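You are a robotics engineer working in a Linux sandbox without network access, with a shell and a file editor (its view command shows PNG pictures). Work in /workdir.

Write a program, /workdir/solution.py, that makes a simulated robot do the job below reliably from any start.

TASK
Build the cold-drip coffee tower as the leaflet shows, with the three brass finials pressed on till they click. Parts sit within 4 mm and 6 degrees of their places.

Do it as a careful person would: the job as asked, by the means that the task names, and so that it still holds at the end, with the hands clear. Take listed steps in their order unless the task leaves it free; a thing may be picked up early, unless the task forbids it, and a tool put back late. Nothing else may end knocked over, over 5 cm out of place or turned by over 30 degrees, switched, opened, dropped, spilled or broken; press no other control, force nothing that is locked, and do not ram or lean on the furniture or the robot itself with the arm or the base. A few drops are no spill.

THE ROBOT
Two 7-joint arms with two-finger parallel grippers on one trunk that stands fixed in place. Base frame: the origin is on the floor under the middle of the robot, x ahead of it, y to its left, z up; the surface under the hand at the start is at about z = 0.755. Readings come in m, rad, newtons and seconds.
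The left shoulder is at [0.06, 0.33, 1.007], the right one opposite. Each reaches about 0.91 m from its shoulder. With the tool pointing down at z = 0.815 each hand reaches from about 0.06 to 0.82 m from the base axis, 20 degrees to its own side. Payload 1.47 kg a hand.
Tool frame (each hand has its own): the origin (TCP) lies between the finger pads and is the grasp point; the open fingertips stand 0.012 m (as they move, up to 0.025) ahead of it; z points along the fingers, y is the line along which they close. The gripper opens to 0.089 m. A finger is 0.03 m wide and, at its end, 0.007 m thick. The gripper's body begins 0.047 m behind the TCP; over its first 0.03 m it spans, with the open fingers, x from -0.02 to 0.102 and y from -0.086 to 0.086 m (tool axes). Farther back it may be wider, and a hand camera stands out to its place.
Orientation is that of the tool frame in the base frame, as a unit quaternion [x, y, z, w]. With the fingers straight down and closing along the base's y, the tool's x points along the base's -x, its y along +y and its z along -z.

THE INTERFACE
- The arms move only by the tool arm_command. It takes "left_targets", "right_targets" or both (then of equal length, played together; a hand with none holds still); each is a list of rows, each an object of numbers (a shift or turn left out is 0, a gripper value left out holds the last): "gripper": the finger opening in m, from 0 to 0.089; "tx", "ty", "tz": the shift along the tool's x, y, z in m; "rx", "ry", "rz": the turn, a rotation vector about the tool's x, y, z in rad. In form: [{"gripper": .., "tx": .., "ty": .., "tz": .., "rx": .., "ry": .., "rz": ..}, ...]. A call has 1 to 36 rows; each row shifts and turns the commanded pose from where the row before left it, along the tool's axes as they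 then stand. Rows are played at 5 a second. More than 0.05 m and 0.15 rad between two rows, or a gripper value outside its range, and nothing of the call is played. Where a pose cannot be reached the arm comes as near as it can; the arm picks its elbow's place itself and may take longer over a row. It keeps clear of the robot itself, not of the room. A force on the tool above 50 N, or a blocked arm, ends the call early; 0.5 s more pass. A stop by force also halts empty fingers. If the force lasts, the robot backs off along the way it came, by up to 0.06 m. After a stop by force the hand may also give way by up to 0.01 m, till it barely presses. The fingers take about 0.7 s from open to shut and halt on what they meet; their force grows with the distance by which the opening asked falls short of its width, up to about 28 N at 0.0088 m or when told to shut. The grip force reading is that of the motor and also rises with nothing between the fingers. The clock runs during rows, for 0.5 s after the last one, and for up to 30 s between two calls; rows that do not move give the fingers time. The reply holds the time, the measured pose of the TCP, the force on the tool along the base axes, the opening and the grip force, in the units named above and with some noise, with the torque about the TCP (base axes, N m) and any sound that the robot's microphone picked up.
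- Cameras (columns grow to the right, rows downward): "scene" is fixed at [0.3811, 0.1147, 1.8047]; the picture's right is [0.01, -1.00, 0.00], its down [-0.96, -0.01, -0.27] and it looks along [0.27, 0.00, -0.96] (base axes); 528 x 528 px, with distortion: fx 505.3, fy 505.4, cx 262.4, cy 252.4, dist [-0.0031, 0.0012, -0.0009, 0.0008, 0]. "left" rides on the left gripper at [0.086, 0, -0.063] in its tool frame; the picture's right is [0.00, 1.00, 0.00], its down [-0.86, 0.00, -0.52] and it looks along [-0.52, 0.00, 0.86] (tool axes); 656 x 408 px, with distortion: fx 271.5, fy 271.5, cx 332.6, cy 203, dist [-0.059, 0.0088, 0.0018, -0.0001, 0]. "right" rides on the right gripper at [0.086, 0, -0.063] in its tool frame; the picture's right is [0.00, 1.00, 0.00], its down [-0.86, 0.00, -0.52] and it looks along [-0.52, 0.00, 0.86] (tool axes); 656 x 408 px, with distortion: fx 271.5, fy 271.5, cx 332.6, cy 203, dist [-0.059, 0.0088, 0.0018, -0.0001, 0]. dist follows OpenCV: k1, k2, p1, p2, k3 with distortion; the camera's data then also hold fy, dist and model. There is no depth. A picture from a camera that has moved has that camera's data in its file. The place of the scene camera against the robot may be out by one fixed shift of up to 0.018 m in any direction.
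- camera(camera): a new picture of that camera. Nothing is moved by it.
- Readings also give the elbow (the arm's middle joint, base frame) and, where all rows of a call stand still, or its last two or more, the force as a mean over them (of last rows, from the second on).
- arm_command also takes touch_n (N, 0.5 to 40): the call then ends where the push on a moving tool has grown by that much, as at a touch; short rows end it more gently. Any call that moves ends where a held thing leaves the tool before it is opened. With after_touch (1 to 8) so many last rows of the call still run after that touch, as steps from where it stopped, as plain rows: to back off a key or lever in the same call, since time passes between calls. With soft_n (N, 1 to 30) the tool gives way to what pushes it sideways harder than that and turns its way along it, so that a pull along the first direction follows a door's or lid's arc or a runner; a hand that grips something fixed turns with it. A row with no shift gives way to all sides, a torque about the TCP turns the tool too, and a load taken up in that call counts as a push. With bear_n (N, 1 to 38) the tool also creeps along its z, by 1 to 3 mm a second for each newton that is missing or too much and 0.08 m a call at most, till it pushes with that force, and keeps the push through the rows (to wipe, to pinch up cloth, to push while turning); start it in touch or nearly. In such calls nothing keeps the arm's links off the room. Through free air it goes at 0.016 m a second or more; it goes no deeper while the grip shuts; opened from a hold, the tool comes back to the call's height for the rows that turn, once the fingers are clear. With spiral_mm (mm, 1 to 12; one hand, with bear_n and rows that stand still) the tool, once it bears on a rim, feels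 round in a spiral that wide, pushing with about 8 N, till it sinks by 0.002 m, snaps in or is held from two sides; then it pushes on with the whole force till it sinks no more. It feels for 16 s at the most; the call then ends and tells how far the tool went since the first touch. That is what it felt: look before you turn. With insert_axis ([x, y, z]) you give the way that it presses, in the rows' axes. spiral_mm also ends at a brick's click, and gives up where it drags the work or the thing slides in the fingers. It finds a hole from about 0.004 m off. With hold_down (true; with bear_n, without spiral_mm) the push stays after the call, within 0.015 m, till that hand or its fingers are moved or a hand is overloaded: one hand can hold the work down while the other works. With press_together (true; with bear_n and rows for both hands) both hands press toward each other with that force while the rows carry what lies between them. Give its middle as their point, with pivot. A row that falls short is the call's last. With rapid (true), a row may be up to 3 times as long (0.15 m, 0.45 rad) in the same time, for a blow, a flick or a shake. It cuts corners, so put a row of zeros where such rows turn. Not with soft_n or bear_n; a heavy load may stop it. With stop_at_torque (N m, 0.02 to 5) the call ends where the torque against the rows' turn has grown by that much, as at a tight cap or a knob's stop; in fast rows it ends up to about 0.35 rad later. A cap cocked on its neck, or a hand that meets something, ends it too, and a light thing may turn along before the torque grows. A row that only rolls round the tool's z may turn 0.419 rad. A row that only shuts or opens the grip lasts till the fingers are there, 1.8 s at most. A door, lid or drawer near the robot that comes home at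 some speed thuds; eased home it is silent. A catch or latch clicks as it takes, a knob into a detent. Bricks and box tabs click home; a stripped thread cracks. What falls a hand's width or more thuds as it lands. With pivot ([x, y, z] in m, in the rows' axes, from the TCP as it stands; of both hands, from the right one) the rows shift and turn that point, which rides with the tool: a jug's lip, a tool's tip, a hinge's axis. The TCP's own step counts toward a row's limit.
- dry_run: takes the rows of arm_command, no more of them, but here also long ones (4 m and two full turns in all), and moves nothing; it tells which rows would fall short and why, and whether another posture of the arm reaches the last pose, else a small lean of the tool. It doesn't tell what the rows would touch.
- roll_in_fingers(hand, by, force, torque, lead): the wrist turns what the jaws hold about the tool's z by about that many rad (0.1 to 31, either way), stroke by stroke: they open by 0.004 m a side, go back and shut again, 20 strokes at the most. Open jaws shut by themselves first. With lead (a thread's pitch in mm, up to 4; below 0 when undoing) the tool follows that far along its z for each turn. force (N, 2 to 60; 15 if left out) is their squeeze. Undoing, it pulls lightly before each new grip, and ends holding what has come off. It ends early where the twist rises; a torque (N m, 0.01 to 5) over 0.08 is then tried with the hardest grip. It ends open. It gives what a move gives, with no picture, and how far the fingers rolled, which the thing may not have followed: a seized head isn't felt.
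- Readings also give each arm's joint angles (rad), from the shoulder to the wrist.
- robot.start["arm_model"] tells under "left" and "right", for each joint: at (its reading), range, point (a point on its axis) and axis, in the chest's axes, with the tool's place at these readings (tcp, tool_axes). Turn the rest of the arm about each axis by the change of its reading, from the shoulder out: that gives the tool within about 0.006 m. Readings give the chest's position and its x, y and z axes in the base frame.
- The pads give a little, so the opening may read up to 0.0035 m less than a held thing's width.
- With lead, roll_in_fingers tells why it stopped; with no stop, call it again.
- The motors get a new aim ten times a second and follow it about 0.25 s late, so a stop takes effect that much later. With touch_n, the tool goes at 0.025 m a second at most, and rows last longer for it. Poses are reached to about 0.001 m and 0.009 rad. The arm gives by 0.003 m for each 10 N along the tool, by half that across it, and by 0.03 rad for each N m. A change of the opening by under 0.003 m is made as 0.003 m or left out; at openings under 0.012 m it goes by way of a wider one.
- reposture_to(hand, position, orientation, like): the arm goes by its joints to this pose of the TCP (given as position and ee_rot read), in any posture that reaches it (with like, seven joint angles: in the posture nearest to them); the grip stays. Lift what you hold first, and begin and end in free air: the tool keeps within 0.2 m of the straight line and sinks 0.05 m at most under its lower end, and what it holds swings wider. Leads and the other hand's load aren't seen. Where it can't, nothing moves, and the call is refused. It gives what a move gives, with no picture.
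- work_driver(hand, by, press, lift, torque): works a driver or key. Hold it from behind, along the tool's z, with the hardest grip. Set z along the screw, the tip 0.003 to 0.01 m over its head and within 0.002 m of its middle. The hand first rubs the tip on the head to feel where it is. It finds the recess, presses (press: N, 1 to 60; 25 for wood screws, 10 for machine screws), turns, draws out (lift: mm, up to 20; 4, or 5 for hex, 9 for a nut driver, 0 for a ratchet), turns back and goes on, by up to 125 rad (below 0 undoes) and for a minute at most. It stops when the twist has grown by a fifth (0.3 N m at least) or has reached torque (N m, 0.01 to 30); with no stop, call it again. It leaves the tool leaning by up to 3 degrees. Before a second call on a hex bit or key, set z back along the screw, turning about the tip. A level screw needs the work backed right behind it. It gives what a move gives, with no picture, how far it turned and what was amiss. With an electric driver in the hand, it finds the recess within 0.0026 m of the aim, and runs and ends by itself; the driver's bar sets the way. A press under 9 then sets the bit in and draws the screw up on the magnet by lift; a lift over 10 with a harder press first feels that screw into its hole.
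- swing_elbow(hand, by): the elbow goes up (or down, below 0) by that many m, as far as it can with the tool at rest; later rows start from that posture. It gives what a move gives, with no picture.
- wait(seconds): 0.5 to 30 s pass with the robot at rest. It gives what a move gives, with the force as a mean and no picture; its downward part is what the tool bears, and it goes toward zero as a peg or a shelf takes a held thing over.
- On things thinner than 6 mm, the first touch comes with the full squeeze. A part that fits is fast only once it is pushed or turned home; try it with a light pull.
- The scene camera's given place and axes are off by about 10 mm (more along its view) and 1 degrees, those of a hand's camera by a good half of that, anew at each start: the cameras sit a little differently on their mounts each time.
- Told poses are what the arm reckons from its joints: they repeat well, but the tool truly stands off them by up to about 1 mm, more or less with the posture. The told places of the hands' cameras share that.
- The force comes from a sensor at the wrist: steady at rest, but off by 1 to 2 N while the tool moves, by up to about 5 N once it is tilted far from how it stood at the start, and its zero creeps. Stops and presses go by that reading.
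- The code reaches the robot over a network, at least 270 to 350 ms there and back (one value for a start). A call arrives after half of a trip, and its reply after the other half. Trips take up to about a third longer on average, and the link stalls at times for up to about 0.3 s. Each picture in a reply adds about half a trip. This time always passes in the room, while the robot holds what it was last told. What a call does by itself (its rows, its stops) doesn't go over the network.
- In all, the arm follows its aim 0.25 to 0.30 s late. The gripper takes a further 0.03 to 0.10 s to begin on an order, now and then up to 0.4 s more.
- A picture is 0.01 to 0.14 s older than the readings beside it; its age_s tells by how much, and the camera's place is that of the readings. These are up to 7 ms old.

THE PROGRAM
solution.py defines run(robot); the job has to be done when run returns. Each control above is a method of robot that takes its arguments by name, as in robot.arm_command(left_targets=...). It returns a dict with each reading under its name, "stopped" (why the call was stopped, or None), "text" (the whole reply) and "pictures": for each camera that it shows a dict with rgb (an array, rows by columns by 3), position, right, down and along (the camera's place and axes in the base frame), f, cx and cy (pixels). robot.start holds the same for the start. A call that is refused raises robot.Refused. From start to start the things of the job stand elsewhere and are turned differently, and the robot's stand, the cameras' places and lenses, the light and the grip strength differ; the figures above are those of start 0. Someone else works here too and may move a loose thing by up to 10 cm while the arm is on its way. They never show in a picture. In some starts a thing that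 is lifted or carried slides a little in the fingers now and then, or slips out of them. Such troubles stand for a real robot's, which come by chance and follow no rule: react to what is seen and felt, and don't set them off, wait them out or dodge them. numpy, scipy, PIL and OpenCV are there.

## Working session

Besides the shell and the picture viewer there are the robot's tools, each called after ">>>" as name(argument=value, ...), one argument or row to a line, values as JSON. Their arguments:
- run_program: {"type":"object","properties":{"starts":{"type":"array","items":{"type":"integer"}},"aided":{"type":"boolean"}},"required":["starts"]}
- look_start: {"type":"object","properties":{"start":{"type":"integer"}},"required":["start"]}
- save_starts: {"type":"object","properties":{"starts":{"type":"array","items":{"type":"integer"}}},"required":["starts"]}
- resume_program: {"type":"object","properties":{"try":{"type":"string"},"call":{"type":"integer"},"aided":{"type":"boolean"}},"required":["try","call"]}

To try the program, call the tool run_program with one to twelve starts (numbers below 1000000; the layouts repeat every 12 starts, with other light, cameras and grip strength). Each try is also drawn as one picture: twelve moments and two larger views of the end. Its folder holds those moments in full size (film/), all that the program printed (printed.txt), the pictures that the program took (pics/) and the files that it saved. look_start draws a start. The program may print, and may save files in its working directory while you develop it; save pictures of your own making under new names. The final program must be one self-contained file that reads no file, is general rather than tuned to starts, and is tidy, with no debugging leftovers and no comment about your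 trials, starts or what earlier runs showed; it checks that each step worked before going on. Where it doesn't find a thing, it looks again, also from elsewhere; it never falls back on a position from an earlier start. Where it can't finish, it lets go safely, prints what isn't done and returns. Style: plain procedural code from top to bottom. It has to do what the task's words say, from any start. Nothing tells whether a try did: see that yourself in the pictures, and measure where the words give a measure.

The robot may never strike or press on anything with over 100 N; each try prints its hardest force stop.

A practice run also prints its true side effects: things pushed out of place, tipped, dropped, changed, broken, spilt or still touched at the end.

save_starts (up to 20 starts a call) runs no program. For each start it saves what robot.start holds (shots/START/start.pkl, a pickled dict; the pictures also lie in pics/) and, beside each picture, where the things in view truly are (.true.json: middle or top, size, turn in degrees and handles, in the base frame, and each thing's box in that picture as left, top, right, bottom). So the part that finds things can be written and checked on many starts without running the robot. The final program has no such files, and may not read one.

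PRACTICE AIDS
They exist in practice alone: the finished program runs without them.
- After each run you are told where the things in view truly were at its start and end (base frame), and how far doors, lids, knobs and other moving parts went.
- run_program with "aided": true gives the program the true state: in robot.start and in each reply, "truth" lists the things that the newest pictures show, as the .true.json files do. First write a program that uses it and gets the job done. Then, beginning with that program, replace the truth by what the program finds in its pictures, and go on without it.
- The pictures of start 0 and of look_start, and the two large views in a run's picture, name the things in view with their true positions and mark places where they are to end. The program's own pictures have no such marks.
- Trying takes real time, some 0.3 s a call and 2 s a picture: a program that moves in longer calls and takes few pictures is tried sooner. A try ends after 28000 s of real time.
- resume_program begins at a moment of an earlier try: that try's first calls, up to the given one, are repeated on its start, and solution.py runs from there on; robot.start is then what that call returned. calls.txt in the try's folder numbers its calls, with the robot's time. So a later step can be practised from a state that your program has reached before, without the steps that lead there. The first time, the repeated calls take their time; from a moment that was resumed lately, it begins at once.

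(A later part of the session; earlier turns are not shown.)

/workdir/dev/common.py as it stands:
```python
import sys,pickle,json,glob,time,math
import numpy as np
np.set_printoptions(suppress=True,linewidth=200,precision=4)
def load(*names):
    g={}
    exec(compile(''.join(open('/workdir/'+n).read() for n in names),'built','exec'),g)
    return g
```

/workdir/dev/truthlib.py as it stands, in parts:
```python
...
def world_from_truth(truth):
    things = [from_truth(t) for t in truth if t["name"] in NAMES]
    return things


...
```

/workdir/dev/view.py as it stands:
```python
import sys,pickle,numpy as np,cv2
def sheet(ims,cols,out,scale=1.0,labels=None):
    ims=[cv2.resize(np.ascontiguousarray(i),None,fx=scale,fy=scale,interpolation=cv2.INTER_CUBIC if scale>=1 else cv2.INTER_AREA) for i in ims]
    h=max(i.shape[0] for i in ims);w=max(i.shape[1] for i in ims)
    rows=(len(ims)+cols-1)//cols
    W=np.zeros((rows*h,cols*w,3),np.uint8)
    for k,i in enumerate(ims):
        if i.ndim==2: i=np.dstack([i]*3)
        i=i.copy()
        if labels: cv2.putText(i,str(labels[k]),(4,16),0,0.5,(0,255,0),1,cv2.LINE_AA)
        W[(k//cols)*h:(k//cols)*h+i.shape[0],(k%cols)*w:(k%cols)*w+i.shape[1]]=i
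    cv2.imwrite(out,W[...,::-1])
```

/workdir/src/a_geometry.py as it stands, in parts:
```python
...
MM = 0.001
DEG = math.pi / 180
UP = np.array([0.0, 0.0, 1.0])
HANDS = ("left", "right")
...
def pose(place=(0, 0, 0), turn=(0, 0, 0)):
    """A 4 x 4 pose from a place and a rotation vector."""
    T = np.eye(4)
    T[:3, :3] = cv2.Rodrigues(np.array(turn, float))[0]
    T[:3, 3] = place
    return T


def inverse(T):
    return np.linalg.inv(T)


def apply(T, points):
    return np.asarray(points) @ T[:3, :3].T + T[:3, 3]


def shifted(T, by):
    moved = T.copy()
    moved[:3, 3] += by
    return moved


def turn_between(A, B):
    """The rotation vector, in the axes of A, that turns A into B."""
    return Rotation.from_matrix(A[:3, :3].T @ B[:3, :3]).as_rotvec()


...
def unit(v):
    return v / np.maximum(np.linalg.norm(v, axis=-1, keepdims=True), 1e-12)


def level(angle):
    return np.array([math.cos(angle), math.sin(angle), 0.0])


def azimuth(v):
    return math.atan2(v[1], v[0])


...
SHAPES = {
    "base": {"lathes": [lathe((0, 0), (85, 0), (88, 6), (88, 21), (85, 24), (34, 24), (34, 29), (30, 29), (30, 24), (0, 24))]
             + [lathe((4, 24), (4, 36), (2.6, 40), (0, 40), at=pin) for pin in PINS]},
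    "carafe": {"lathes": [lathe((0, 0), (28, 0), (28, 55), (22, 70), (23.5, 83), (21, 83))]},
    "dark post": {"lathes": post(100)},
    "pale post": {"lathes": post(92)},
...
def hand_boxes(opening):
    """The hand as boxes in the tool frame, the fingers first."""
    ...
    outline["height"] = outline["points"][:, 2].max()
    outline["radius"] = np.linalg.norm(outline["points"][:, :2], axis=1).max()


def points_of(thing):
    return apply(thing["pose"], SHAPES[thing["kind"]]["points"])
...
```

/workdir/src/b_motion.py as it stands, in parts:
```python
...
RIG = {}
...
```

View /workdir/v/b.png

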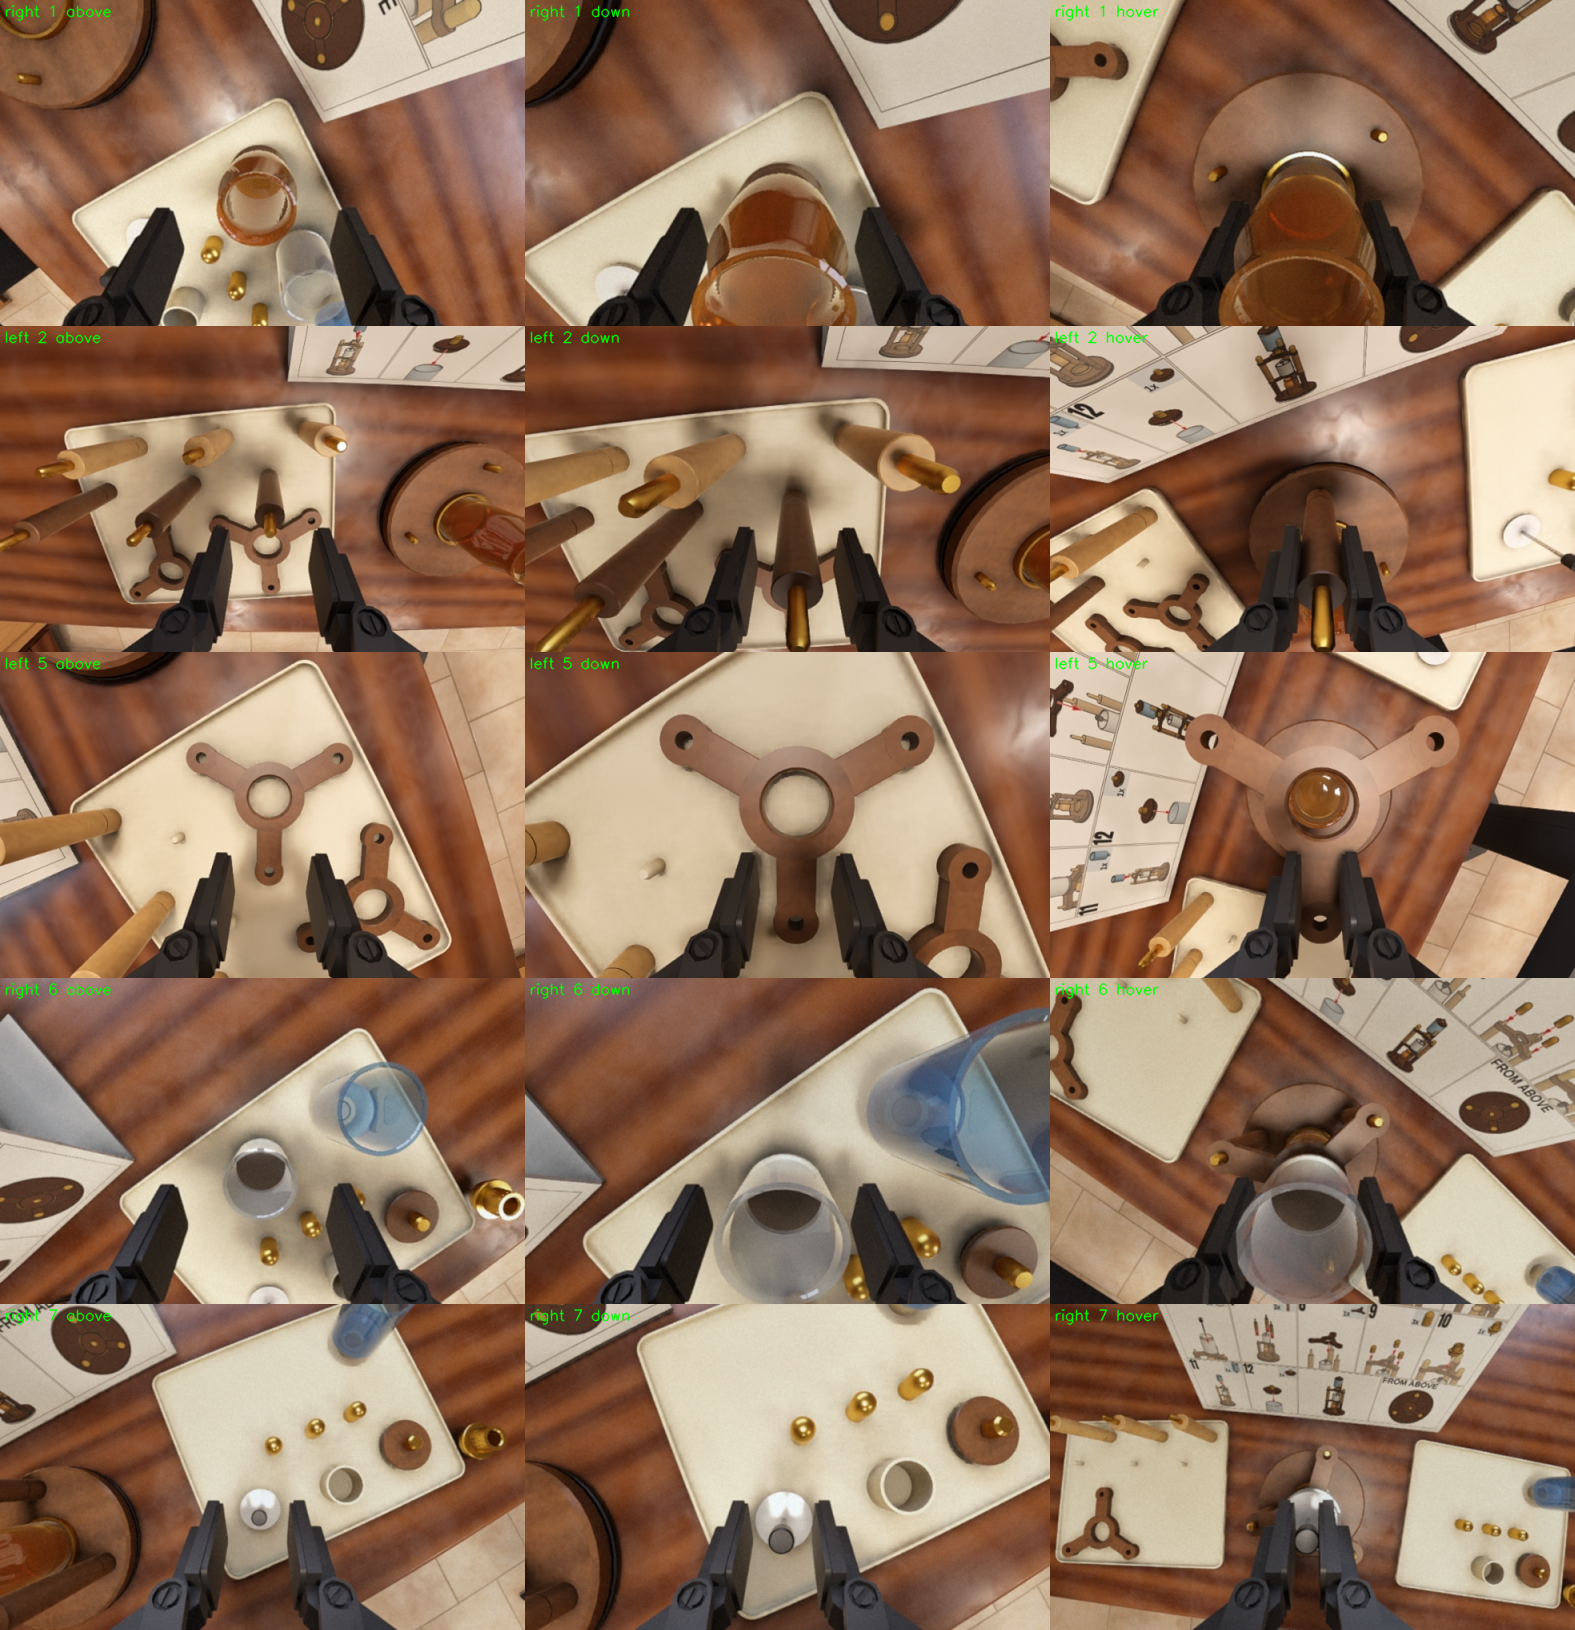

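View /workdir/v/a.png

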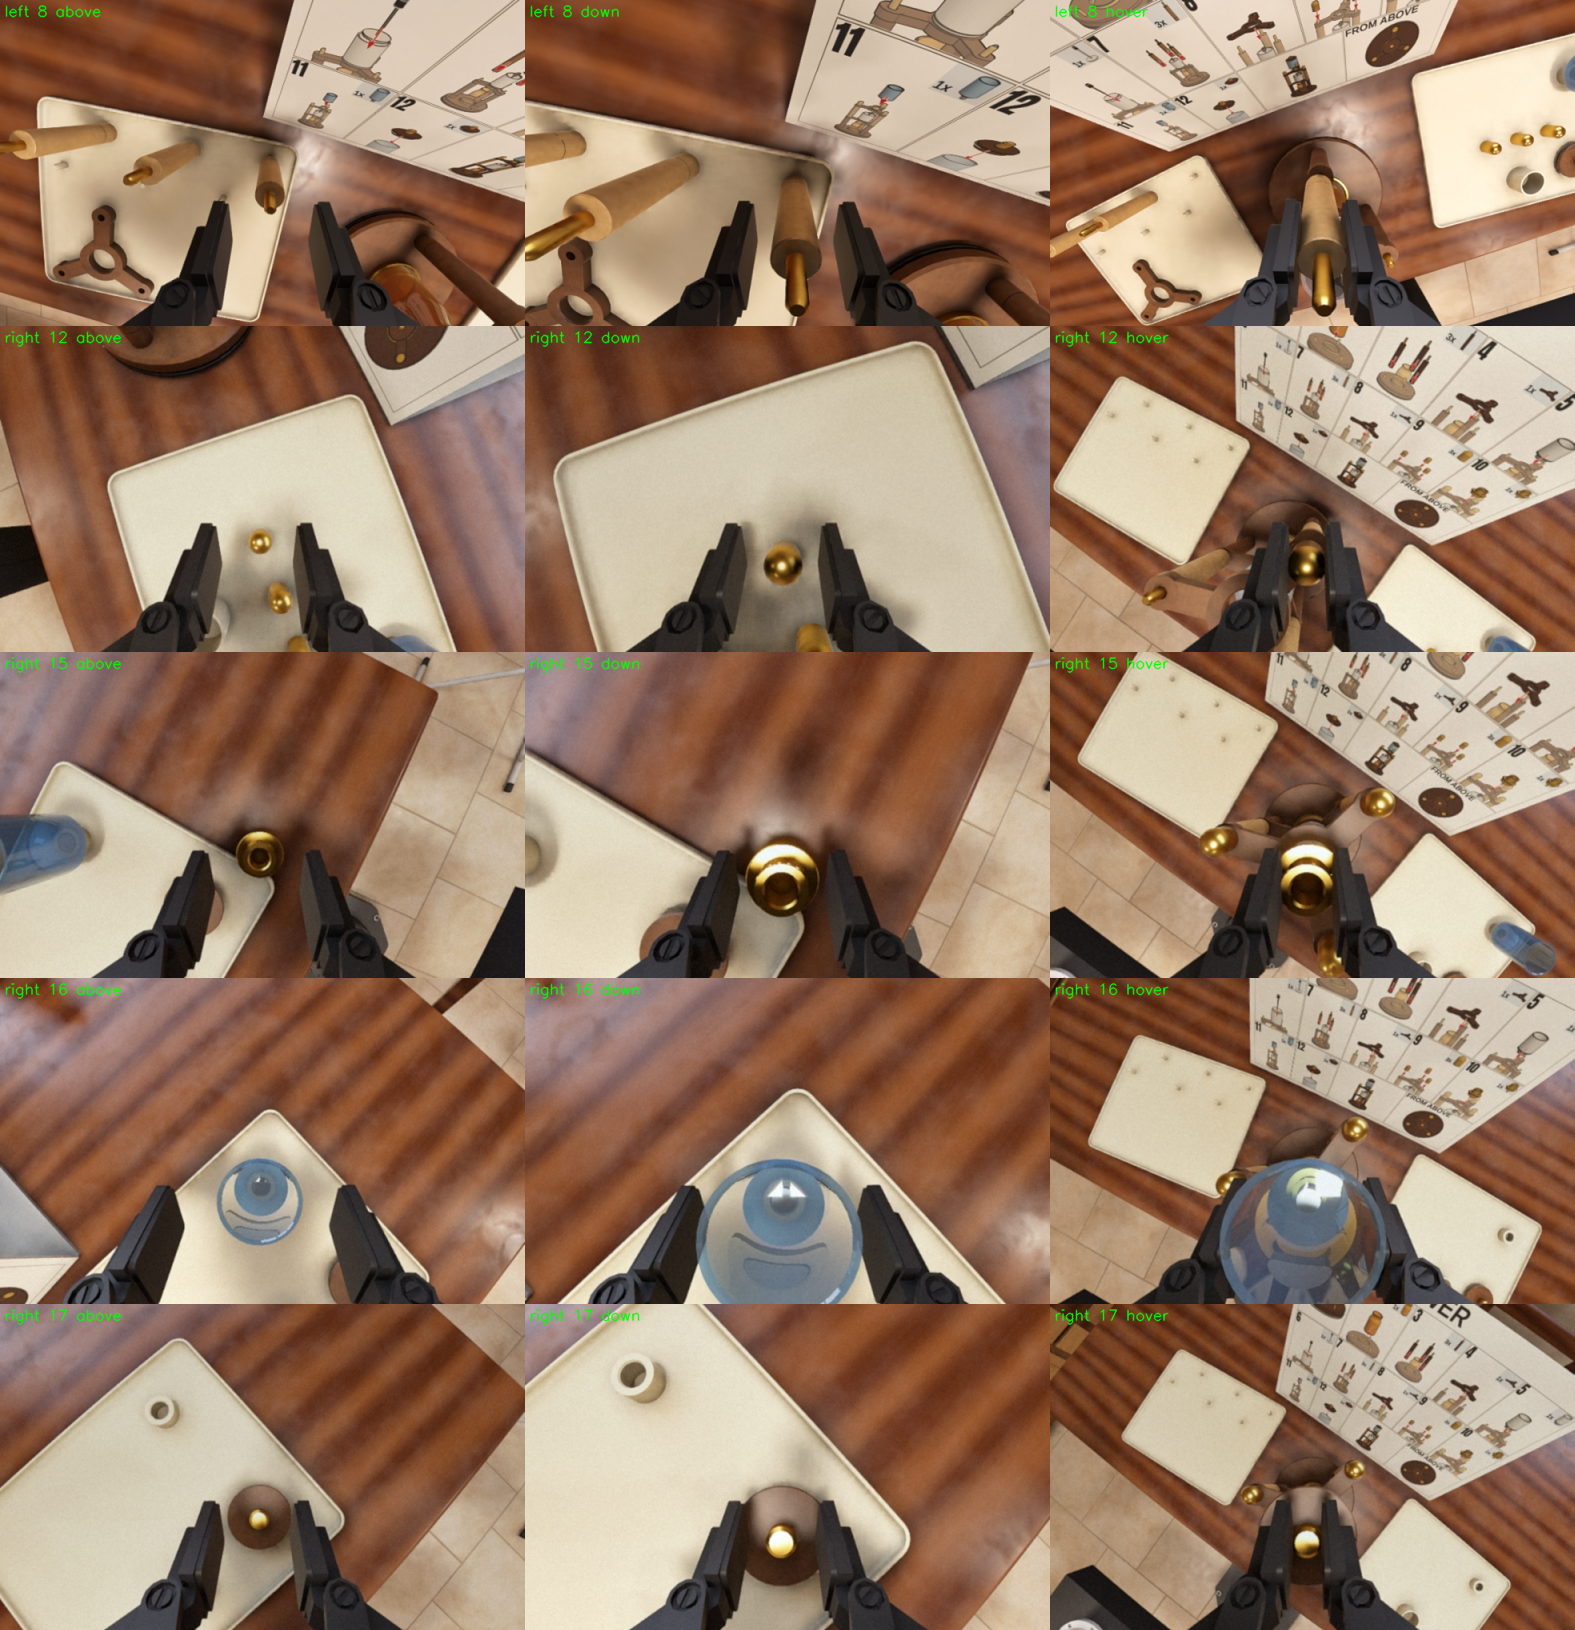

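```bash
cd /workdir && grep -h -B3 "SLID" runs/00[67]*/printed.txt | grep -E "in hand" ; python - <<'E'
import sys; sys.path.insert(0,'dev')
from common import *
import cv2
from view import sheet
ims=[]
for r in sorted(glob.glob('runs/00[567]*')):
    P=pickle.load(open(r+'/pics.pkl','rb'))
    p=[q for q in P if q['tag']=='scene'] or P
    tr=p[0]['truth']
    b=[t for t in tr if t['name']=='tower base']
    q=[q for q in P if q['cam']=='right'][0]['pic']
    print(r,b and b[0]['foot_top_z'],q['f'],q['cx'],q['cy'],np.round(q['dist'],3),q['rgb'].shape)
P=pickle.load(open('runs/007_start6/pics.pkl','rb'))
print(P[0]['pic'].keys()); print(P[0]['truth'][0]); print(P[0]['read'].keys())
for h in ('left','right'):
    v=[p['pic']['rgb'] for p in P if p['cam']==h and p['tag'][:4] in('park','surv')]
    m=np.max(v,axis=0)
    ims.append((255*(m[250:,60:620]/255.)**0.6).astype(np.uint8))
sheet(ims,1,'v/a.png',2.8)
E
```

```text
   in hand [-1.7  0.9 -2.3] 0
   in hand [ 0.6  0.6 -6.9] 1
   in hand [-0.9  0.4 -1.7] 2
   in hand [-1.   0.8 -1.9] 3
   in hand [ -0.8  -0.3 -21.5] 1
runs/005_start2 [0.755, 0.795] 271.5 332.6 203.0 [-0.059  0.009  0.002 -0.     0.   ] (408, 656, 3)
runs/006_start0 [0.755, 0.795] 271.5 332.6 203.0 [-0.059  0.009  0.002 -0.     0.   ] (408, 656, 3)
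runs/006_start1 [0.755, 0.795] 271.5 332.6 203.0 [-0.059  0.009  0.002 -0.     0.   ] (408, 656, 3)
runs/006_start4 [0.755, 0.795] 271.5 332.6 203.0 [-0.059  0.009  0.002 -0.     0.   ] (408, 656, 3)
runs/006_start5 [0.755, 0.795] 271.5 332.6 203.0 [-0.059  0.009  0.002 -0.     0.   ] (408, 656, 3)
runs/007_start10 [0.755, 0.795] 271.5 332.6 203.0 [-0.059  0.009  0.002 -0.     0.   ] (408, 656, 3)
runs/007_start11 [0.755, 0.795] 271.5 332.6 203.0 [-0.059  0.009  0.002 -0.     0.   ] (408, 656, 3)
runs/007_start14 [0.755, 0.795] 271.5 332.6 203.0 [-0.059  0.009  0.002 -0.     0.   ] (408, 656, 3)
runs/007_start15 [0.755, 0.795] 271.5 332.6 203.0 [-0.059  0.009  0.002 -0.     0.   ] (408, 656, 3)
runs/007_start16 [0.755, 0.795] 271.5 332.6 203.0 [-0.059  0.009  0.002 -0.     0.   ] (408, 656, 3)
runs/007_start22 [0.755, 0.795] 271.5 332.6 203.0 [-0.059  0.009  0.002 -0.     0.   ] (408, 656, 3)
runs/007_start25 [0.755, 0.795] 271.5 332.6 203.0 [-0.059  0.009  0.002 -0.     0.   ] (408, 656, 3)
runs/007_start3 [0.755, 0.795] 271.5 332.6 203.0 [-0.059  0.009  0.002 -0.     0.   ] (408, 656, 3)
runs/007_start6 [0.755, 0.795] 271.5 332.6 203.0 [-0.059  0.009  0.002 -0.     0.   ] (408, 656, 3)
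runs/007_start7 [0.755, 0.795] 271.5 332.6 203.0 [-0.059  0.009  0.002 -0.     0.   ] (408, 656, 3)
runs/007_start8 [0.755, 0.795] 271.5 332.6 203.0 [-0.059  0.009  0.002 -0.     0.   ] (408, 656, 3)
runs/007_start9 [0.755, 0.795] 271.5 332.6 203.0 [-0.059  0.009  0.002 -0.     0.   ] (408, 656, 3)
dict_keys(['position', 'right', 'down', 'along', 'f', 'cx', 'cy', 'fy', 'dist', 'model', 'age_s', 'rgb'])
{'name': 'tower base', 'centre': [0.65, 0.102, 0.775], 'size': [0.176, 0.172, 0.04], 'yaw': -100.0, 'tilt': 0, 'foot_top_z': [0.755, 0.795]}
dict_keys(['stopped', 'time', 'left_position', 'left_ee_rot', 'left_contact_force', 'left_mean force', 'left_moment', 'left_width', 'left_finger_force', 'left_joint angles', 'left_elbow', 'right_position', 'right_ee_rot', 'right_contact_force', 'right_mean force', 'right_moment', 'right_width', 'right_finger_force', 'right_joint angles', 'right_elbow', "left joints allow a turn about the tool's z of", 'chest position', 'chest axes'])
```

View /workdir/v/a.png

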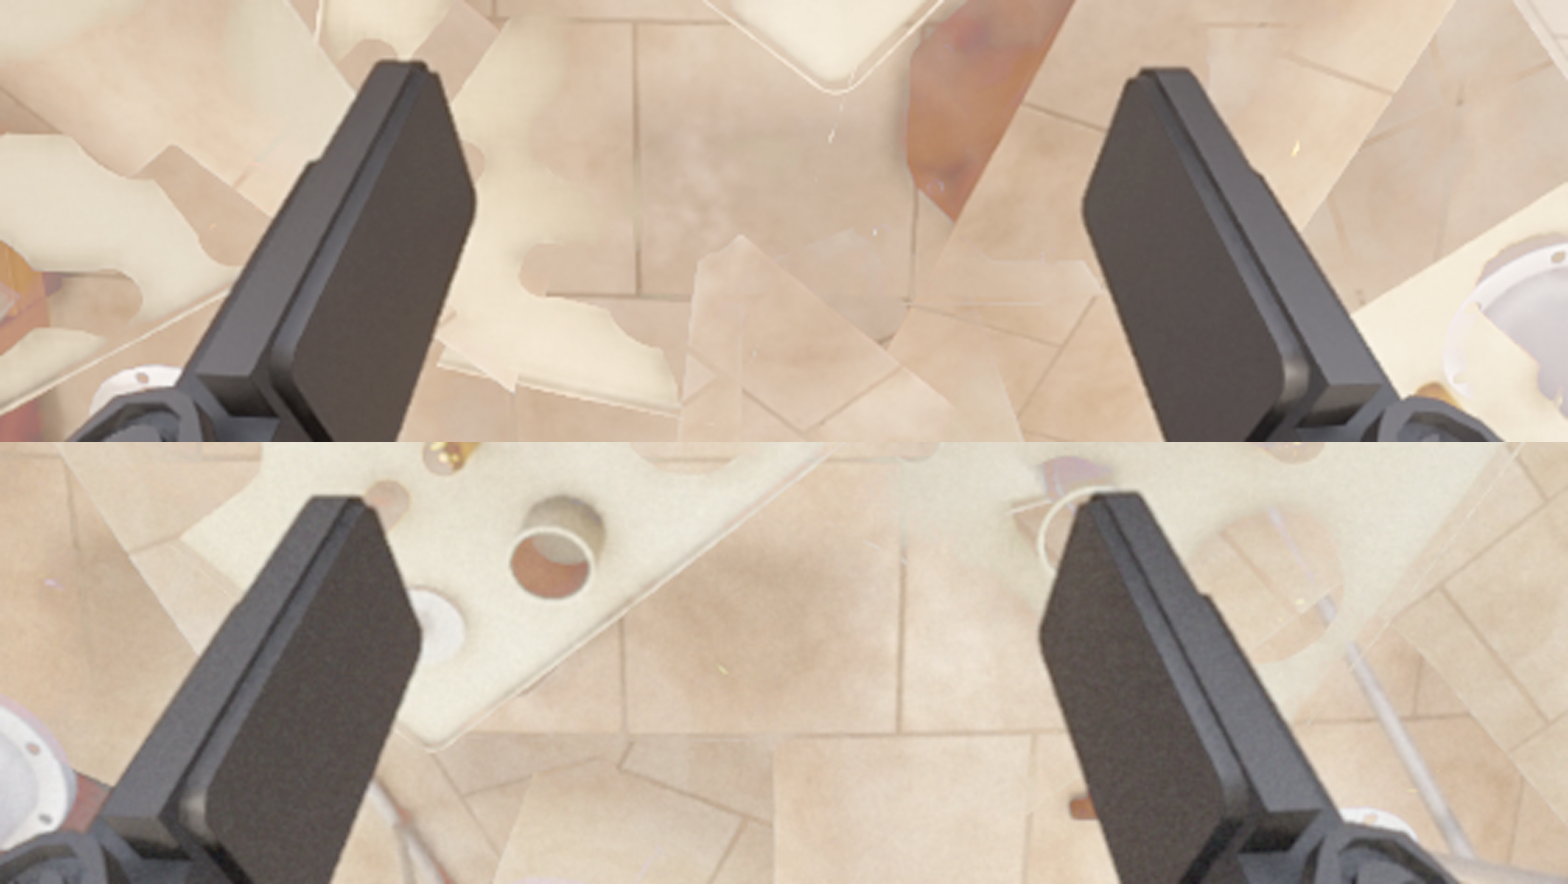

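```bash
cd /workdir && python - <<'E'
import sys; sys.path.insert(0,'dev')
from common import *
import collections
S=collections.defaultdict(list)
for r in sorted(glob.glob('runs/00[567]*')):
    P=pickle.load(open(r+'/pics.pkl','rb'))
    for p in P[:9]:
        for t in p['truth'] or []:
            S[t['name']].append((*t['size'],*t['foot_top_z'],t['tilt']))
for k,v in S.items(): print(k,len(v),np.median(v,axis=0),np.min(v,axis=0),np.max(v,axis=0))
for r in ('007_start6','007_start7','007_start3','007_start10'):
    P=pickle.load(open('runs/%s/pics.pkl'%r,'rb'))
    print(r)
    for t in P[2]['truth']: print('  ',t['name'],t['centre'],t['yaw'],t['tilt'],t['size'])
E
```

```text
tower base 153 [0.176 0.172 0.04  0.755 0.795 0.   ] [0.176 0.172 0.04  0.755 0.795 0.   ] [0.176 0.172 0.04  0.755 0.795 0.   ]
dark post 459 [0.022 0.022 0.124 0.76  0.884 0.   ] [0.022 0.022 0.124 0.76  0.884 0.   ] [0.022 0.022 0.124 0.76  0.884 0.   ]
pale post 459 [0.022 0.022 0.116 0.76  0.876 0.   ] [0.022 0.022 0.116 0.76  0.876 0.   ] [0.022 0.022 0.116 0.76  0.876 0.   ]
tower bracket 306 [0.135 0.121 0.01  0.76  0.77  0.   ] [0.135 0.121 0.01  0.76  0.77  0.   ] [0.135 0.121 0.01  0.76  0.77  0.   ]
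amber carafe 153 [0.056 0.056 0.083 0.76  0.843 0.   ] [0.056 0.056 0.083 0.76  0.843 0.   ] [0.056 0.056 0.083 0.796 0.878 0.   ]
coffee chamber 153 [0.052 0.052 0.068 0.76  0.828 0.   ] [0.052 0.052 0.068 0.76  0.828 0.   ] [0.052 0.052 0.068 0.76  0.828 0.   ]
ceramic filter 148 [0.044 0.044 0.066 0.76  0.826 0.   ] [0.044 0.044 0.066 0.76  0.826 0.   ] [0.044 0.044 0.066 0.76  0.826 0.   ]
drip nozzle 153 [0.042 0.041 0.041 0.755 0.796 0.   ] [0.042 0.041 0.041 0.742 0.796 0.   ] [  0.042   0.041   0.041   0.755   0.813 114.   ]
water reservoir 153 [0.056 0.056 0.086 0.76  0.846 0.   ] [0.056 0.056 0.086 0.76  0.846 0.   ] [0.056 0.056 0.086 0.76  0.846 0.   ]
reservoir lid 153 [0.058 0.057 0.027 0.76  0.787 0.   ] [0.058 0.057 0.027 0.76  0.787 0.   ] [0.058 0.057 0.027 0.76  0.787 0.   ]
brass finial 158 [0.019 0.019 0.026 0.76  0.786 0.   ] [0.019 0.019 0.026 0.76  0.786 0.   ] [0.019 0.019 0.026 0.76  0.786 0.   ]
007_start6
   tower base [0.65, 0.102, 0.775] -100.0 0 [0.176, 0.172, 0.04]
   dark post [0.673, 0.523, 0.822] -85.0 0 [0.022, 0.022, 0.124]
   pale post [0.727, 0.475, 0.818] -85.0 0 [0.022, 0.022, 0.116]
   dark post [0.683, 0.418, 0.822] -85.0 0 [0.022, 0.022, 0.124]
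   pale post [0.736, 0.378, 0.818] -85.0 0 [0.022, 0.022, 0.116]
   dark post [0.691, 0.328, 0.822] -85.0 0 [0.022, 0.022, 0.124]
   pale post [0.744, 0.288, 0.818] -85.0 0 [0.022, 0.022, 0.116]
   tower bracket [0.577, 0.46, 0.765] -85.0 0 [0.135, 0.121, 0.01]
   tower bracket [0.611, 0.344, 0.765] -25.0 0 [0.135, 0.121, 0.01]
   amber carafe [0.717, -0.119, 0.801] -94.0 0 [0.056, 0.056, 0.083]
   coffee chamber [0.711, -0.208, 0.794] -94.0 0 [0.052, 0.052, 0.068]
   ceramic filter [0.582, -0.113, 0.793] -94.0 0 [0.044, 0.044, 0.066]
   drip nozzle [0.534, -0.368, 0.775] -80.0 0 [0.042, 0.041, 0.041]
   water reservoir [0.704, -0.298, 0.803] -94.0 0 [0.056, 0.056, 0.086]
   reservoir lid [0.569, -0.293, 0.773] -94.0 0 [0.058, 0.057, 0.027]
   brass finial [0.636, -0.158, 0.773] -94.0 0 [0.019, 0.019, 0.026]
007_start7
   tower base [0.589, -0.027, 0.775] -82.0 0 [0.176, 0.172, 0.04]
   dark post [0.634, 0.373, 0.822] -90.0 0 [0.022, 0.022, 0.124]
   pale post [0.684, 0.321, 0.818] -90.0 0 [0.022, 0.022, 0.116]
   dark post [0.635, 0.268, 0.822] -90.0 0 [0.022, 0.022, 0.124]
   pale post [0.685, 0.223, 0.818] -90.0 0 [0.022, 0.022, 0.116]
   dark post [0.636, 0.178, 0.822] -90.0 0 [0.022, 0.022, 0.124]
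   pale post [0.685, 0.133, 0.818] -90.0 0 [0.022, 0.022, 0.116]
   tower bracket [0.533, 0.318, 0.765] -90.0 0 [0.135, 0.121, 0.01]
   tower bracket [0.558, 0.2, 0.765] -30.0 0 [0.135, 0.121, 0.01]
   amber carafe [0.67, -0.254, 0.801] -91.0 0 [0.056, 0.056, 0.083]
   coffee chamber [0.669, -0.344, 0.794] -91.0 0 [0.052, 0.052, 0.068]
   ceramic filter [0.535, -0.257, 0.793] -91.0 0 [0.044, 0.044, 0.066]
   drip nozzle [0.417, -0.395, 0.775] -124.0 0 [0.042, 0.041, 0.041]
   water reservoir [0.667, -0.434, 0.803] -91.0 0 [0.056, 0.056, 0.086]
   reservoir lid [0.532, -0.437, 0.773] -91.0 0 [0.058, 0.057, 0.027]
   brass finial [0.591, -0.298, 0.773] -91.0 0 [0.019, 0.019, 0.026]
007_start3
   tower base [0.611, -0.031, 0.775] -86.0 0 [0.176, 0.172, 0.04]
   dark post [0.642, 0.373, 0.822] -96.0 0 [0.022, 0.022, 0.124]
   pale post [0.685, 0.315, 0.818] -96.0 0 [0.022, 0.022, 0.116]
   dark post [0.631, 0.268, 0.822] -96.0 0 [0.022, 0.022, 0.124]
   pale post [0.675, 0.218, 0.818] -96.0 0 [0.022, 0.022, 0.116]
   dark post [0.621, 0.179, 0.822] -96.0 0 [0.022, 0.022, 0.124]
   pale post [0.665, 0.129, 0.818] -96.0 0 [0.022, 0.022, 0.116]
   tower bracket [0.535, 0.33, 0.765] -96.0 0 [0.135, 0.121, 0.01]
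   tower bracket [0.546, 0.21, 0.765] -36.0 0 [0.135, 0.121, 0.01]
   amber carafe [0.66, -0.25, 0.801] -90.0 0 [0.056, 0.056, 0.083]
   coffee chamber [0.66, -0.34, 0.794] -90.0 0 [0.052, 0.052, 0.068]
   ceramic filter [0.525, -0.255, 0.793] -90.0 0 [0.044, 0.044, 0.066]
   drip nozzle [0.48, -0.302, 0.778] -70.0 63 [0.042, 0.041, 0.041]
   water reservoir [0.66, -0.43, 0.803] -90.0 0 [0.056, 0.056, 0.086]
   reservoir lid [0.525, -0.435, 0.773] -90.0 0 [0.058, 0.057, 0.027]
   brass finial [0.582, -0.295, 0.773] -90.0 0 [0.019, 0.019, 0.026]
007_start10
   tower base [0.667, 0.132, 0.775] -87.0 0 [0.176, 0.172, 0.04]
   dark post [0.68, 0.571, 0.822] -88.0 0 [0.022, 0.022, 0.124]
   pale post [0.731, 0.521, 0.818] -88.0 0 [0.022, 0.022, 0.116]
   dark post [0.684, 0.466, 0.822] -88.0 0 [0.022, 0.022, 0.124]
   pale post [0.735, 0.423, 0.818] -88.0 0 [0.022, 0.022, 0.116]
   dark post [0.688, 0.376, 0.822] -88.0 0 [0.022, 0.022, 0.124]
   pale post [0.739, 0.333, 0.818] -88.0 0 [0.022, 0.022, 0.116]
   tower bracket [0.58, 0.512, 0.765] -88.0 0 [0.135, 0.121, 0.01]
   tower bracket [0.609, 0.395, 0.765] -28.0 0 [0.135, 0.121, 0.01]
   amber carafe [0.719, -0.063, 0.801] -91.0 0 [0.056, 0.056, 0.083]
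   coffee chamber [0.717, -0.153, 0.794] -91.0 0 [0.052, 0.052, 0.068]
   ceramic filter [0.584, -0.066, 0.793] -91.0 0 [0.044, 0.044, 0.066]
   drip nozzle [0.499, -0.127, 0.775] -155.0 114 [0.042, 0.041, 0.041]
   water reservoir [0.715, -0.243, 0.803] -91.0 0 [0.056, 0.056, 0.086]
   reservoir lid [0.58, -0.246, 0.773] -91.0 0 [0.058, 0.057, 0.027]
   brass finial [0.64, -0.107, 0.773] -91.0 0 [0.019, 0.019, 0.026]
```

```bash
cd /workdir && cat > src/c_vision.py <<'E'


# ---------------------------------------------------------------- outlines of shapes

def prepare(shape):
    """Adds a shape's bands (strips of turned surface) and its rims and edges, as points with the two faces that meet there."""
    spacing = max(0.0015, shape["radius"] / 18)
    bands, creases = [], []
    for centre, profile in shape.get("lathes", ()):
        normals = unit(np.diff(profile, axis=0)) @ np.array([[0, -1], [1, 0]])
        bands += [np.r_[centre[:2], a, b, normal] for a, b, normal in zip(profile, profile[1:], normals)]
        for (r, z), before, after in zip(profile[1:], normals, [*normals[1:], (-1, 0)]):
            count = int(2 * math.pi * r / spacing)
            for out in map(level, np.arange(count) * 2 * math.pi / max(count, 1)):
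                creases.append([centre + r * out + z * UP, np.cross(UP, out) * spacing,
                                before[0] * out + before[1] * UP, after[0] * out + after[1] * UP])
    for frame, half in shape.get("boxes", ()):
        for axis in range(3):
            run, one, other = np.roll(frame[:3, :3].T, -axis, axis=0)
            length, wide, deep = np.roll(half, -axis)
            creases += [[frame[:3, 3] + s * run + u * wide * one + v * deep * other, run * spacing, u * one, v * other]
                        for u in (-1, 1) for v in (-1, 1) for s in np.arange(spacing / 2 - length, length, spacing)]
    shape.update(bands=np.array(bands).reshape(-1, 8), creases=np.array(creases), spacing=spacing)


for outline in SHAPES.values():
    prepare(outline)


def hidden(shape, eye, points):
    """Which of the points the shape hides from the eye; all in the shape's frame."""
    rays, start = unit(eye - points), 0.0012
    blocked = np.zeros(len(points), bool)
    if len(shape.get("bands", ())):
        cx, cy, r0, z0, r1, z1, nr, nz = shape["bands"].T
        x, y, z = points[:, :1] - cx, points[:, 1:2] - cy, points[:, 2:]
        u, v, w = rays.T[:, :, None]
        gap = nr * r0 + nz * (z0 - z)
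        a = nr ** 2 * (u * u + v * v) - (nz * w) ** 2
        b = nr ** 2 * (x * u + y * v) + gap * nz * w
        square = b * b - a * (nr ** 2 * (x * x + y * y) - gap ** 2) + 1e-16
        t = (np.sqrt(np.maximum(square, 0)) * np.array([1, -1])[:, None, None] - b) / np.where(a == 0, 1e-12, a)
        r, h = np.hypot(x + t * u, y + t * v) - r0, z + t * w - z0
        share = (r * (r1 - r0) + h * (z1 - z0)) / ((r1 - r0) ** 2 + (z1 - z0) ** 2)
        blocked |= ((t > start) & (share >= 0) & (share <= 1) & (np.abs(r * nr + h * nz) < 1e-5)).any(axis=(0, 2))
    if len(shape.get("boxes", ())):
        frames, half = (np.array(column) for column in zip(*shape["boxes"]))
        local, slope = (points - frames[:, None, :3, 3]) @ frames[:, :3, :3], rays @ frames[:, :3, :3] + 1e-12
        enter, leave = (side * half[:, None] / np.abs(slope) - local / slope for side in (-1, 1))
        blocked |= (np.maximum(enter.max(axis=2), start) < leave.min(axis=2)).any(axis=0)
    return blocked


def contour(shape, eye):
    """Points and tangents of the lines that a shape shows to the eye; all in the shape's frame."""
    points, tangents, one, other = shape["creases"].transpose(1, 0, 2)
    front, back = (((eye - points) * face).sum(axis=1) > 0 for face in (one, other))
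    shown = (front != back) | (front & ((one * other).sum(axis=1) < 0.7))
    points, tangents = [points[shown]], [tangents[shown]]
    for cx, cy, r0, z0, r1, z1, nr, nz in shape["bands"][shape["bands"][:, 6] > 0.1]:
        centre = np.array([cx, cy, 0])
        grazing = (r0 - nz * (eye[2] - z0) / nr) / max(math.hypot(eye[0] - cx, eye[1] - cy), 1e-6)
        for side in (-1, 1) if abs(grazing) < 1 else ():
            out = level(azimuth(eye - centre) + side * math.acos(grazing))
            count = max(1, round(math.hypot(r1 - r0, z1 - z0) / shape["spacing"]))
            step = ((r1 - r0) * out + (z1 - z0) * UP) / count
            points.append(centre + r0 * out + z0 * UP + (np.arange(count)[:, None] + 0.5) * step)
            tangents.append(np.tile(step, (count, 1)))
    points, tangents = np.vstack(points), np.vstack(tangents)
    shown = ~hidden(shape, eye, points)
    return points[shown], tangents[shown]


# ---------------------------------------------------------------- pictures

BINS = 12


def make_view(hand, picture, at, opening):
    """A picture without distortion, with its edges: their strength and doubled angle as one complex number."""
    K = np.array([[picture["f"], 0, picture["cx"]], [0, picture["fy"], picture["cy"]], [0, 0, 1]])
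    maps = cv2.initUndistortRectifyMap(K, np.array(picture["dist"], float), None, K, picture["rgb"].shape[1::-1], cv2.CV_32FC1)
    rgb = cv2.remap(picture["rgb"], *maps, cv2.INTER_CUBIC, borderMode=cv2.BORDER_REPLICATE)
    return {"hand": hand, "tool": at, "fingers": {"boxes": hand_boxes(opening + 0.0)[:10]}, "K": K, "rgb": rgb, **edges_of(rgb)}


def edges_of(rgb):
    smooth = cv2.GaussianBlur(rgb.astype(np.float32), (0, 0), 0.6)
    slope = (cv2.Scharr(smooth, -1, 1, 0) + 1j * cv2.Scharr(smooth, -1, 0, 1)) / 32
    edges = (slope ** 2).sum(axis=2).astype(np.complex64)
    faint = 1.5 + 0.02 * cv2.GaussianBlur(smooth.mean(axis=2), (0, 0), 3)
    size = np.sqrt(np.abs(edges))
    ridge = np.maximum(size - cv2.GaussianBlur(size, (0, 0), 2), 0)
    strength = ridge ** 2 / (ridge ** 2 + faint ** 2 / 2)
    echoes = []
    for angle in np.arange(BINS) * 2 * math.pi / BINS:
        echo = strength * np.maximum(np.cos(np.angle(edges) - np.float32(angle)), 0) ** 4
        echoes.append(255 * cv2.GaussianBlur(cv2.dilate(echo, np.ones((3, 3))), (0, 0), 0.8))
    return {"edges": np.dstack([edges.real, edges.imag]), "faint": faint, "echoes": np.array(echoes, np.uint8)}


def camera(view):
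    return view["tool"] @ RIG[view["hand"]]["mount"]


def pixels_of(view, points):
    """The pixels of points that are given in the camera's frame."""
    return points[..., :2] / np.maximum(points[..., 2:], 0.001) * view["K"].diagonal()[:2] + view["K"][:2, 2]


def in_frame(view, pixels):
    return ((pixels > 4) & (pixels < np.array(view["rgb"].shape[1::-1]) - 5)).all(axis=-1)


def unblocked(view, points, others):
    """Which of the points, in the base frame, neither the fingers nor the other things hide."""
    eye, back = camera(view)[:3, 3], inverse(view["tool"])
    free = ~hidden(view["fingers"], apply(back, eye), apply(back, points))
    rays = unit(points - eye)
    for other in others:
        shape = SHAPES[other["kind"]]
        middle = apply(other["pose"], shape["middle"]) - eye
        near = free & ((rays @ middle) ** 2 > middle @ middle - shape["reach"] ** 2)
        if near.any():
            back = inverse(other["pose"])
            free[near] = ~hidden(shape, apply(back, eye), apply(back, points[near]))
    return free


def sight(view, thing, others):
    """The visible outline of a thing: points in its frame, their pixels, the normals there and the lengths in pixels."""
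    T = inverse(camera(view)) @ thing["pose"]
    points, tangents = thing.get("wires") or contour(SHAPES[thing["kind"]], inverse(T)[:3, 3])
    pixels = pixels_of(view, apply(T, points))
    shown = in_frame(view, pixels)
    if "wires" not in thing and shown.any():
        shown[shown] = unblocked(view, apply(thing["pose"], points[shown]), [other for other in others if other is not thing])
    run = pixels_of(view, apply(T, (points + tangents)[shown])) - pixels[shown]
    return points[shown], pixels[shown], unit(run)[:, ::-1] * (1, -1), np.linalg.norm(run, axis=1)


def nearest_edges(view, pixels, normals, span):
    """How far along its normal the likeliest edge lies from each pixel, and how sure it is."""
    steps = np.arange(-span - 1, span + 1.1, 0.5)
    lines = (pixels[:, None] + steps[:, None] * normals[:, None]).astype(np.float32)
    edges = cv2.remap(view["edges"], lines, None, cv2.INTER_CUBIC, borderMode=cv2.BORDER_REPLICATE)
    doubled = (normals[:, :1] + 1j * normals[:, 1:]) ** 2
    size = np.sqrt(np.maximum(edges[..., 0] * doubled.real + edges[..., 1] * doubled.imag, 0))
    before, peak, after = size[:, :-2], size[:, 1:-1], size[:, 2:]
    faint = view["faint"][pixels[:, 1].astype(int), pixels[:, 0].astype(int), None]
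    sure = peak ** 2 / (peak ** 2 + (2 * faint) ** 2) * (peak > before) * (peak >= after)
    best = np.arange(len(pixels)), (sure * peak ** 0.5 * np.exp(-1.5 * (steps[1:-1] / span) ** 2)).argmax(axis=1)
    between = (after - before)[best] / np.maximum((2 * peak - before - after)[best], 1e-6) / 4
    return steps[1:-1][best[1]] + np.clip(between, -0.25, 0.25), sure[best]


def give(x=0, y=0, z=0, rx=0, ry=0, rz=0, heading=0):
    """How far a pose may be off, in mm and degrees, in level axes with x along the heading."""
    return np.kron(np.eye(2), pose(turn=heading * UP)[:3, :3]) * np.r_[np.multiply((x, y, z), MM), np.multiply((rx, ry, rz), DEG)]


def fit(sightings, loose, spans, mount_give=np.zeros((6, 6))):
    """Moves things and camera mounts till the outlines lie on the edges of the pictures.

    A sighting is a view, a thing and the things that may hide it; loose lists pairs of a thing and its give.
    """
    slots = {id(thing): 12 + 6 * k for k, (thing, _) in enumerate(loose)}
    gives = np.zeros((12 + 6 * len(loose),) * 2)
    for k, block in enumerate([mount_give, mount_give] + [block for _, block in loose]):
        gives[6 * k:6 * k + 6, 6 * k:6 * k + 6] = block
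    total = np.zeros(len(gives))
    for span in spans:
        stiffness, pull = np.eye(len(gives)), -total
        for view, thing, others in sightings:
            points, pixels, normals, lengths = sight(view, thing, others)
            if len(points) < 6:
                continue
            miss, sure = nearest_edges(view, pixels, normals, span)
            eye, arms = camera(view), points @ thing["pose"][:3, :3].T
            seen = apply(inverse(eye) @ thing["pose"], points)
            rate = normals * view["K"].diagonal()[:2] / seen[:, 2:]
            rate = np.c_[rate, -(rate * seen[:, :2]).sum(axis=1) / seen[:, 2]]
            rows, first = np.zeros((len(points), len(gives))), 6 * HANDS.index(view["hand"])
            rows[:, first:first + 6] = -np.c_[rate, np.cross(seen, rate)]
            if id(thing) in slots:
                rate = rate @ eye[:3, :3].T
                rows[:, slots[id(thing)]:slots[id(thing)] + 6] = np.c_[rate, np.cross(arms, rate)]
            rows = rows @ gives
            weight = sure * np.minimum(lengths, 3) / (8 + lengths.sum() / 50) / (1 + (2.5 * miss / span) ** 2) ** 2 * 4
            stiffness, pull = stiffness + rows.T * weight @ rows, pull + rows.T @ (weight * miss)
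        step = np.linalg.solve(stiffness, pull)
        total, twists = total + step, (gives @ step).reshape(-1, 2, 3)
        for hand, twist in zip(HANDS, twists):
            RIG[hand]["mount"] = RIG[hand]["mount"] @ pose(*twist)
        for (thing, _), (shift, turn) in zip(loose, twists[2:]):
            thing["pose"] = shifted(thing["pose"] @ pose(turn=turn @ thing["pose"][:3, :3]), shift)
E
python - <<'E'
import re
s=open('/workdir/src/a_geometry.py').read()
s=s.replace('''    outline["radius"] = np.linalg.norm(outline["points"][:, :2], axis=1).max()
''','''    outline["radius"] = np.linalg.norm(outline["points"][:, :2], axis=1).max()
    outline["middle"] = outline["height"] / 2 * UP
    outline["reach"] = np.linalg.norm(outline["points"] - outline["middle"], axis=1).max()
''')
open('/workdir/src/a_geometry.py','w').write(s)
E
cat > dev/vlib.py <<'E'
import sys; sys.path.insert(0,'/workdir/dev')
from common import *
import cv2, os
from view import sheet
from scipy.spatial.transform import Rotation as Rot
G=load('src/a_geometry.py','src/b_motion.py','src/c_vision.py','dev/truthlib.py')
globals().update({k:v for k,v in G.items() if not k.startswith('__')})
RUNS=sorted(os.path.basename(r) for r in glob.glob('/workdir/runs/00[567]*'))
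def pics(run): return pickle.load(open('/workdir/runs/%s/pics.pkl'%run,'rb'))
def tool_of(p):
    h=p['cam']; return pose(p['read'][h+'_position'],Rot.from_quat(p['read'][h+'_ee_rot']).as_rotvec())
def told(pic):
    T=np.eye(4); T[:3,:3]=np.array([pic['right'],pic['down'],pic['along']]).T; T[:3,3]=pic['position']
    U,_,V=np.linalg.svd(T[:3,:3]); T[:3,:3]=U@V
    return T
def nominal(P,h):
    p=[p for p in P if p['cam']==h][0]; return inverse(tool_of(p))@told(p['pic'])
def view_of(p): return make_view(p['cam'],p['pic'],tool_of(p),p['read'][p['cam']+'_width'])
def draw(view,things,others=(),scale=2,crop=None):
    im=cv2.resize((255*(view['rgb']/255.)**0.8).astype(np.uint8),None,fx=scale,fy=scale,interpolation=cv2.INTER_CUBIC)
    allp=[]
    for t in things:
        px=sight(view,t,others)[1]; allp.append(px)
        for u in (px+.5)*scale-.5: cv2.circle(im,tuple(int(round(v*16)) for v in u),12,(0,255,0),-1,cv2.LINE_AA,4)
    if crop and len(np.vstack(allp)):
        a=np.vstack(allp); c=((a.min(0)+a.max(0))/2*scale).astype(int)
        im=np.pad(im,((crop,crop),(crop,crop),(0,0)))[c[1]+crop//2:c[1]+crop//2+crop,c[0]+crop//2:c[0]+crop//2+crop]
    return im
def twist(A,B):
    D=inverse(A)@B; return np.r_[D[:3,3]*1000,turn_between(A,B)/DEG]
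E
cat > dev/v1.py <<'E'
from vlib import *
P=pics(sys.argv[1])
for h in HANDS: RIG[h]={'mount':nominal(P,h)}
print(RIG['left']['mount'],RIG['right']['mount'])
t=time.time(); V=[view_of(p) for p in P[:9] if p['cam']!='scene']; print(time.time()-t)
W=[t for t in world_from_truth(P[2]['truth']) if t['tilt']==0]
t=time.time()
fit([(v,t,W) for v in V for t in W],[],[12,10,8,6,5,4,3,3,2,2],give(6,6,6,.5,.5,.5)); print(time.time()-t)
for h in HANDS: print(twist(nominal(P,h),RIG[h]['mount']))
sheet([draw(v,W,W) for v in (V[2],V[6])],1,'v/a.png')
E
python dev/v1.py 007_start6
```

```text
[[-0.0021 -0.8556 -0.5176  0.0861]
 [ 1.     -0.0026  0.0002 -0.0002]
 [-0.0015 -0.5176  0.8556 -0.0639]
 [ 0.      0.      0.      1.    ]] [[-0.0019 -0.8556 -0.5177  0.0874]
 [ 1.     -0.0017 -0.0009  0.0001]
 [-0.0002 -0.5177  0.8556 -0.063 ]
 [ 0.      0.      0.      1.    ]]
0.5373334884643555
1.2356855869293213
[-2.9258 -2.9894  4.2286 -0.099   0.0233 -0.6765]
[ 5.9066  0.7398  4.8552 -0.2177  0.1145 -0.0978]
```

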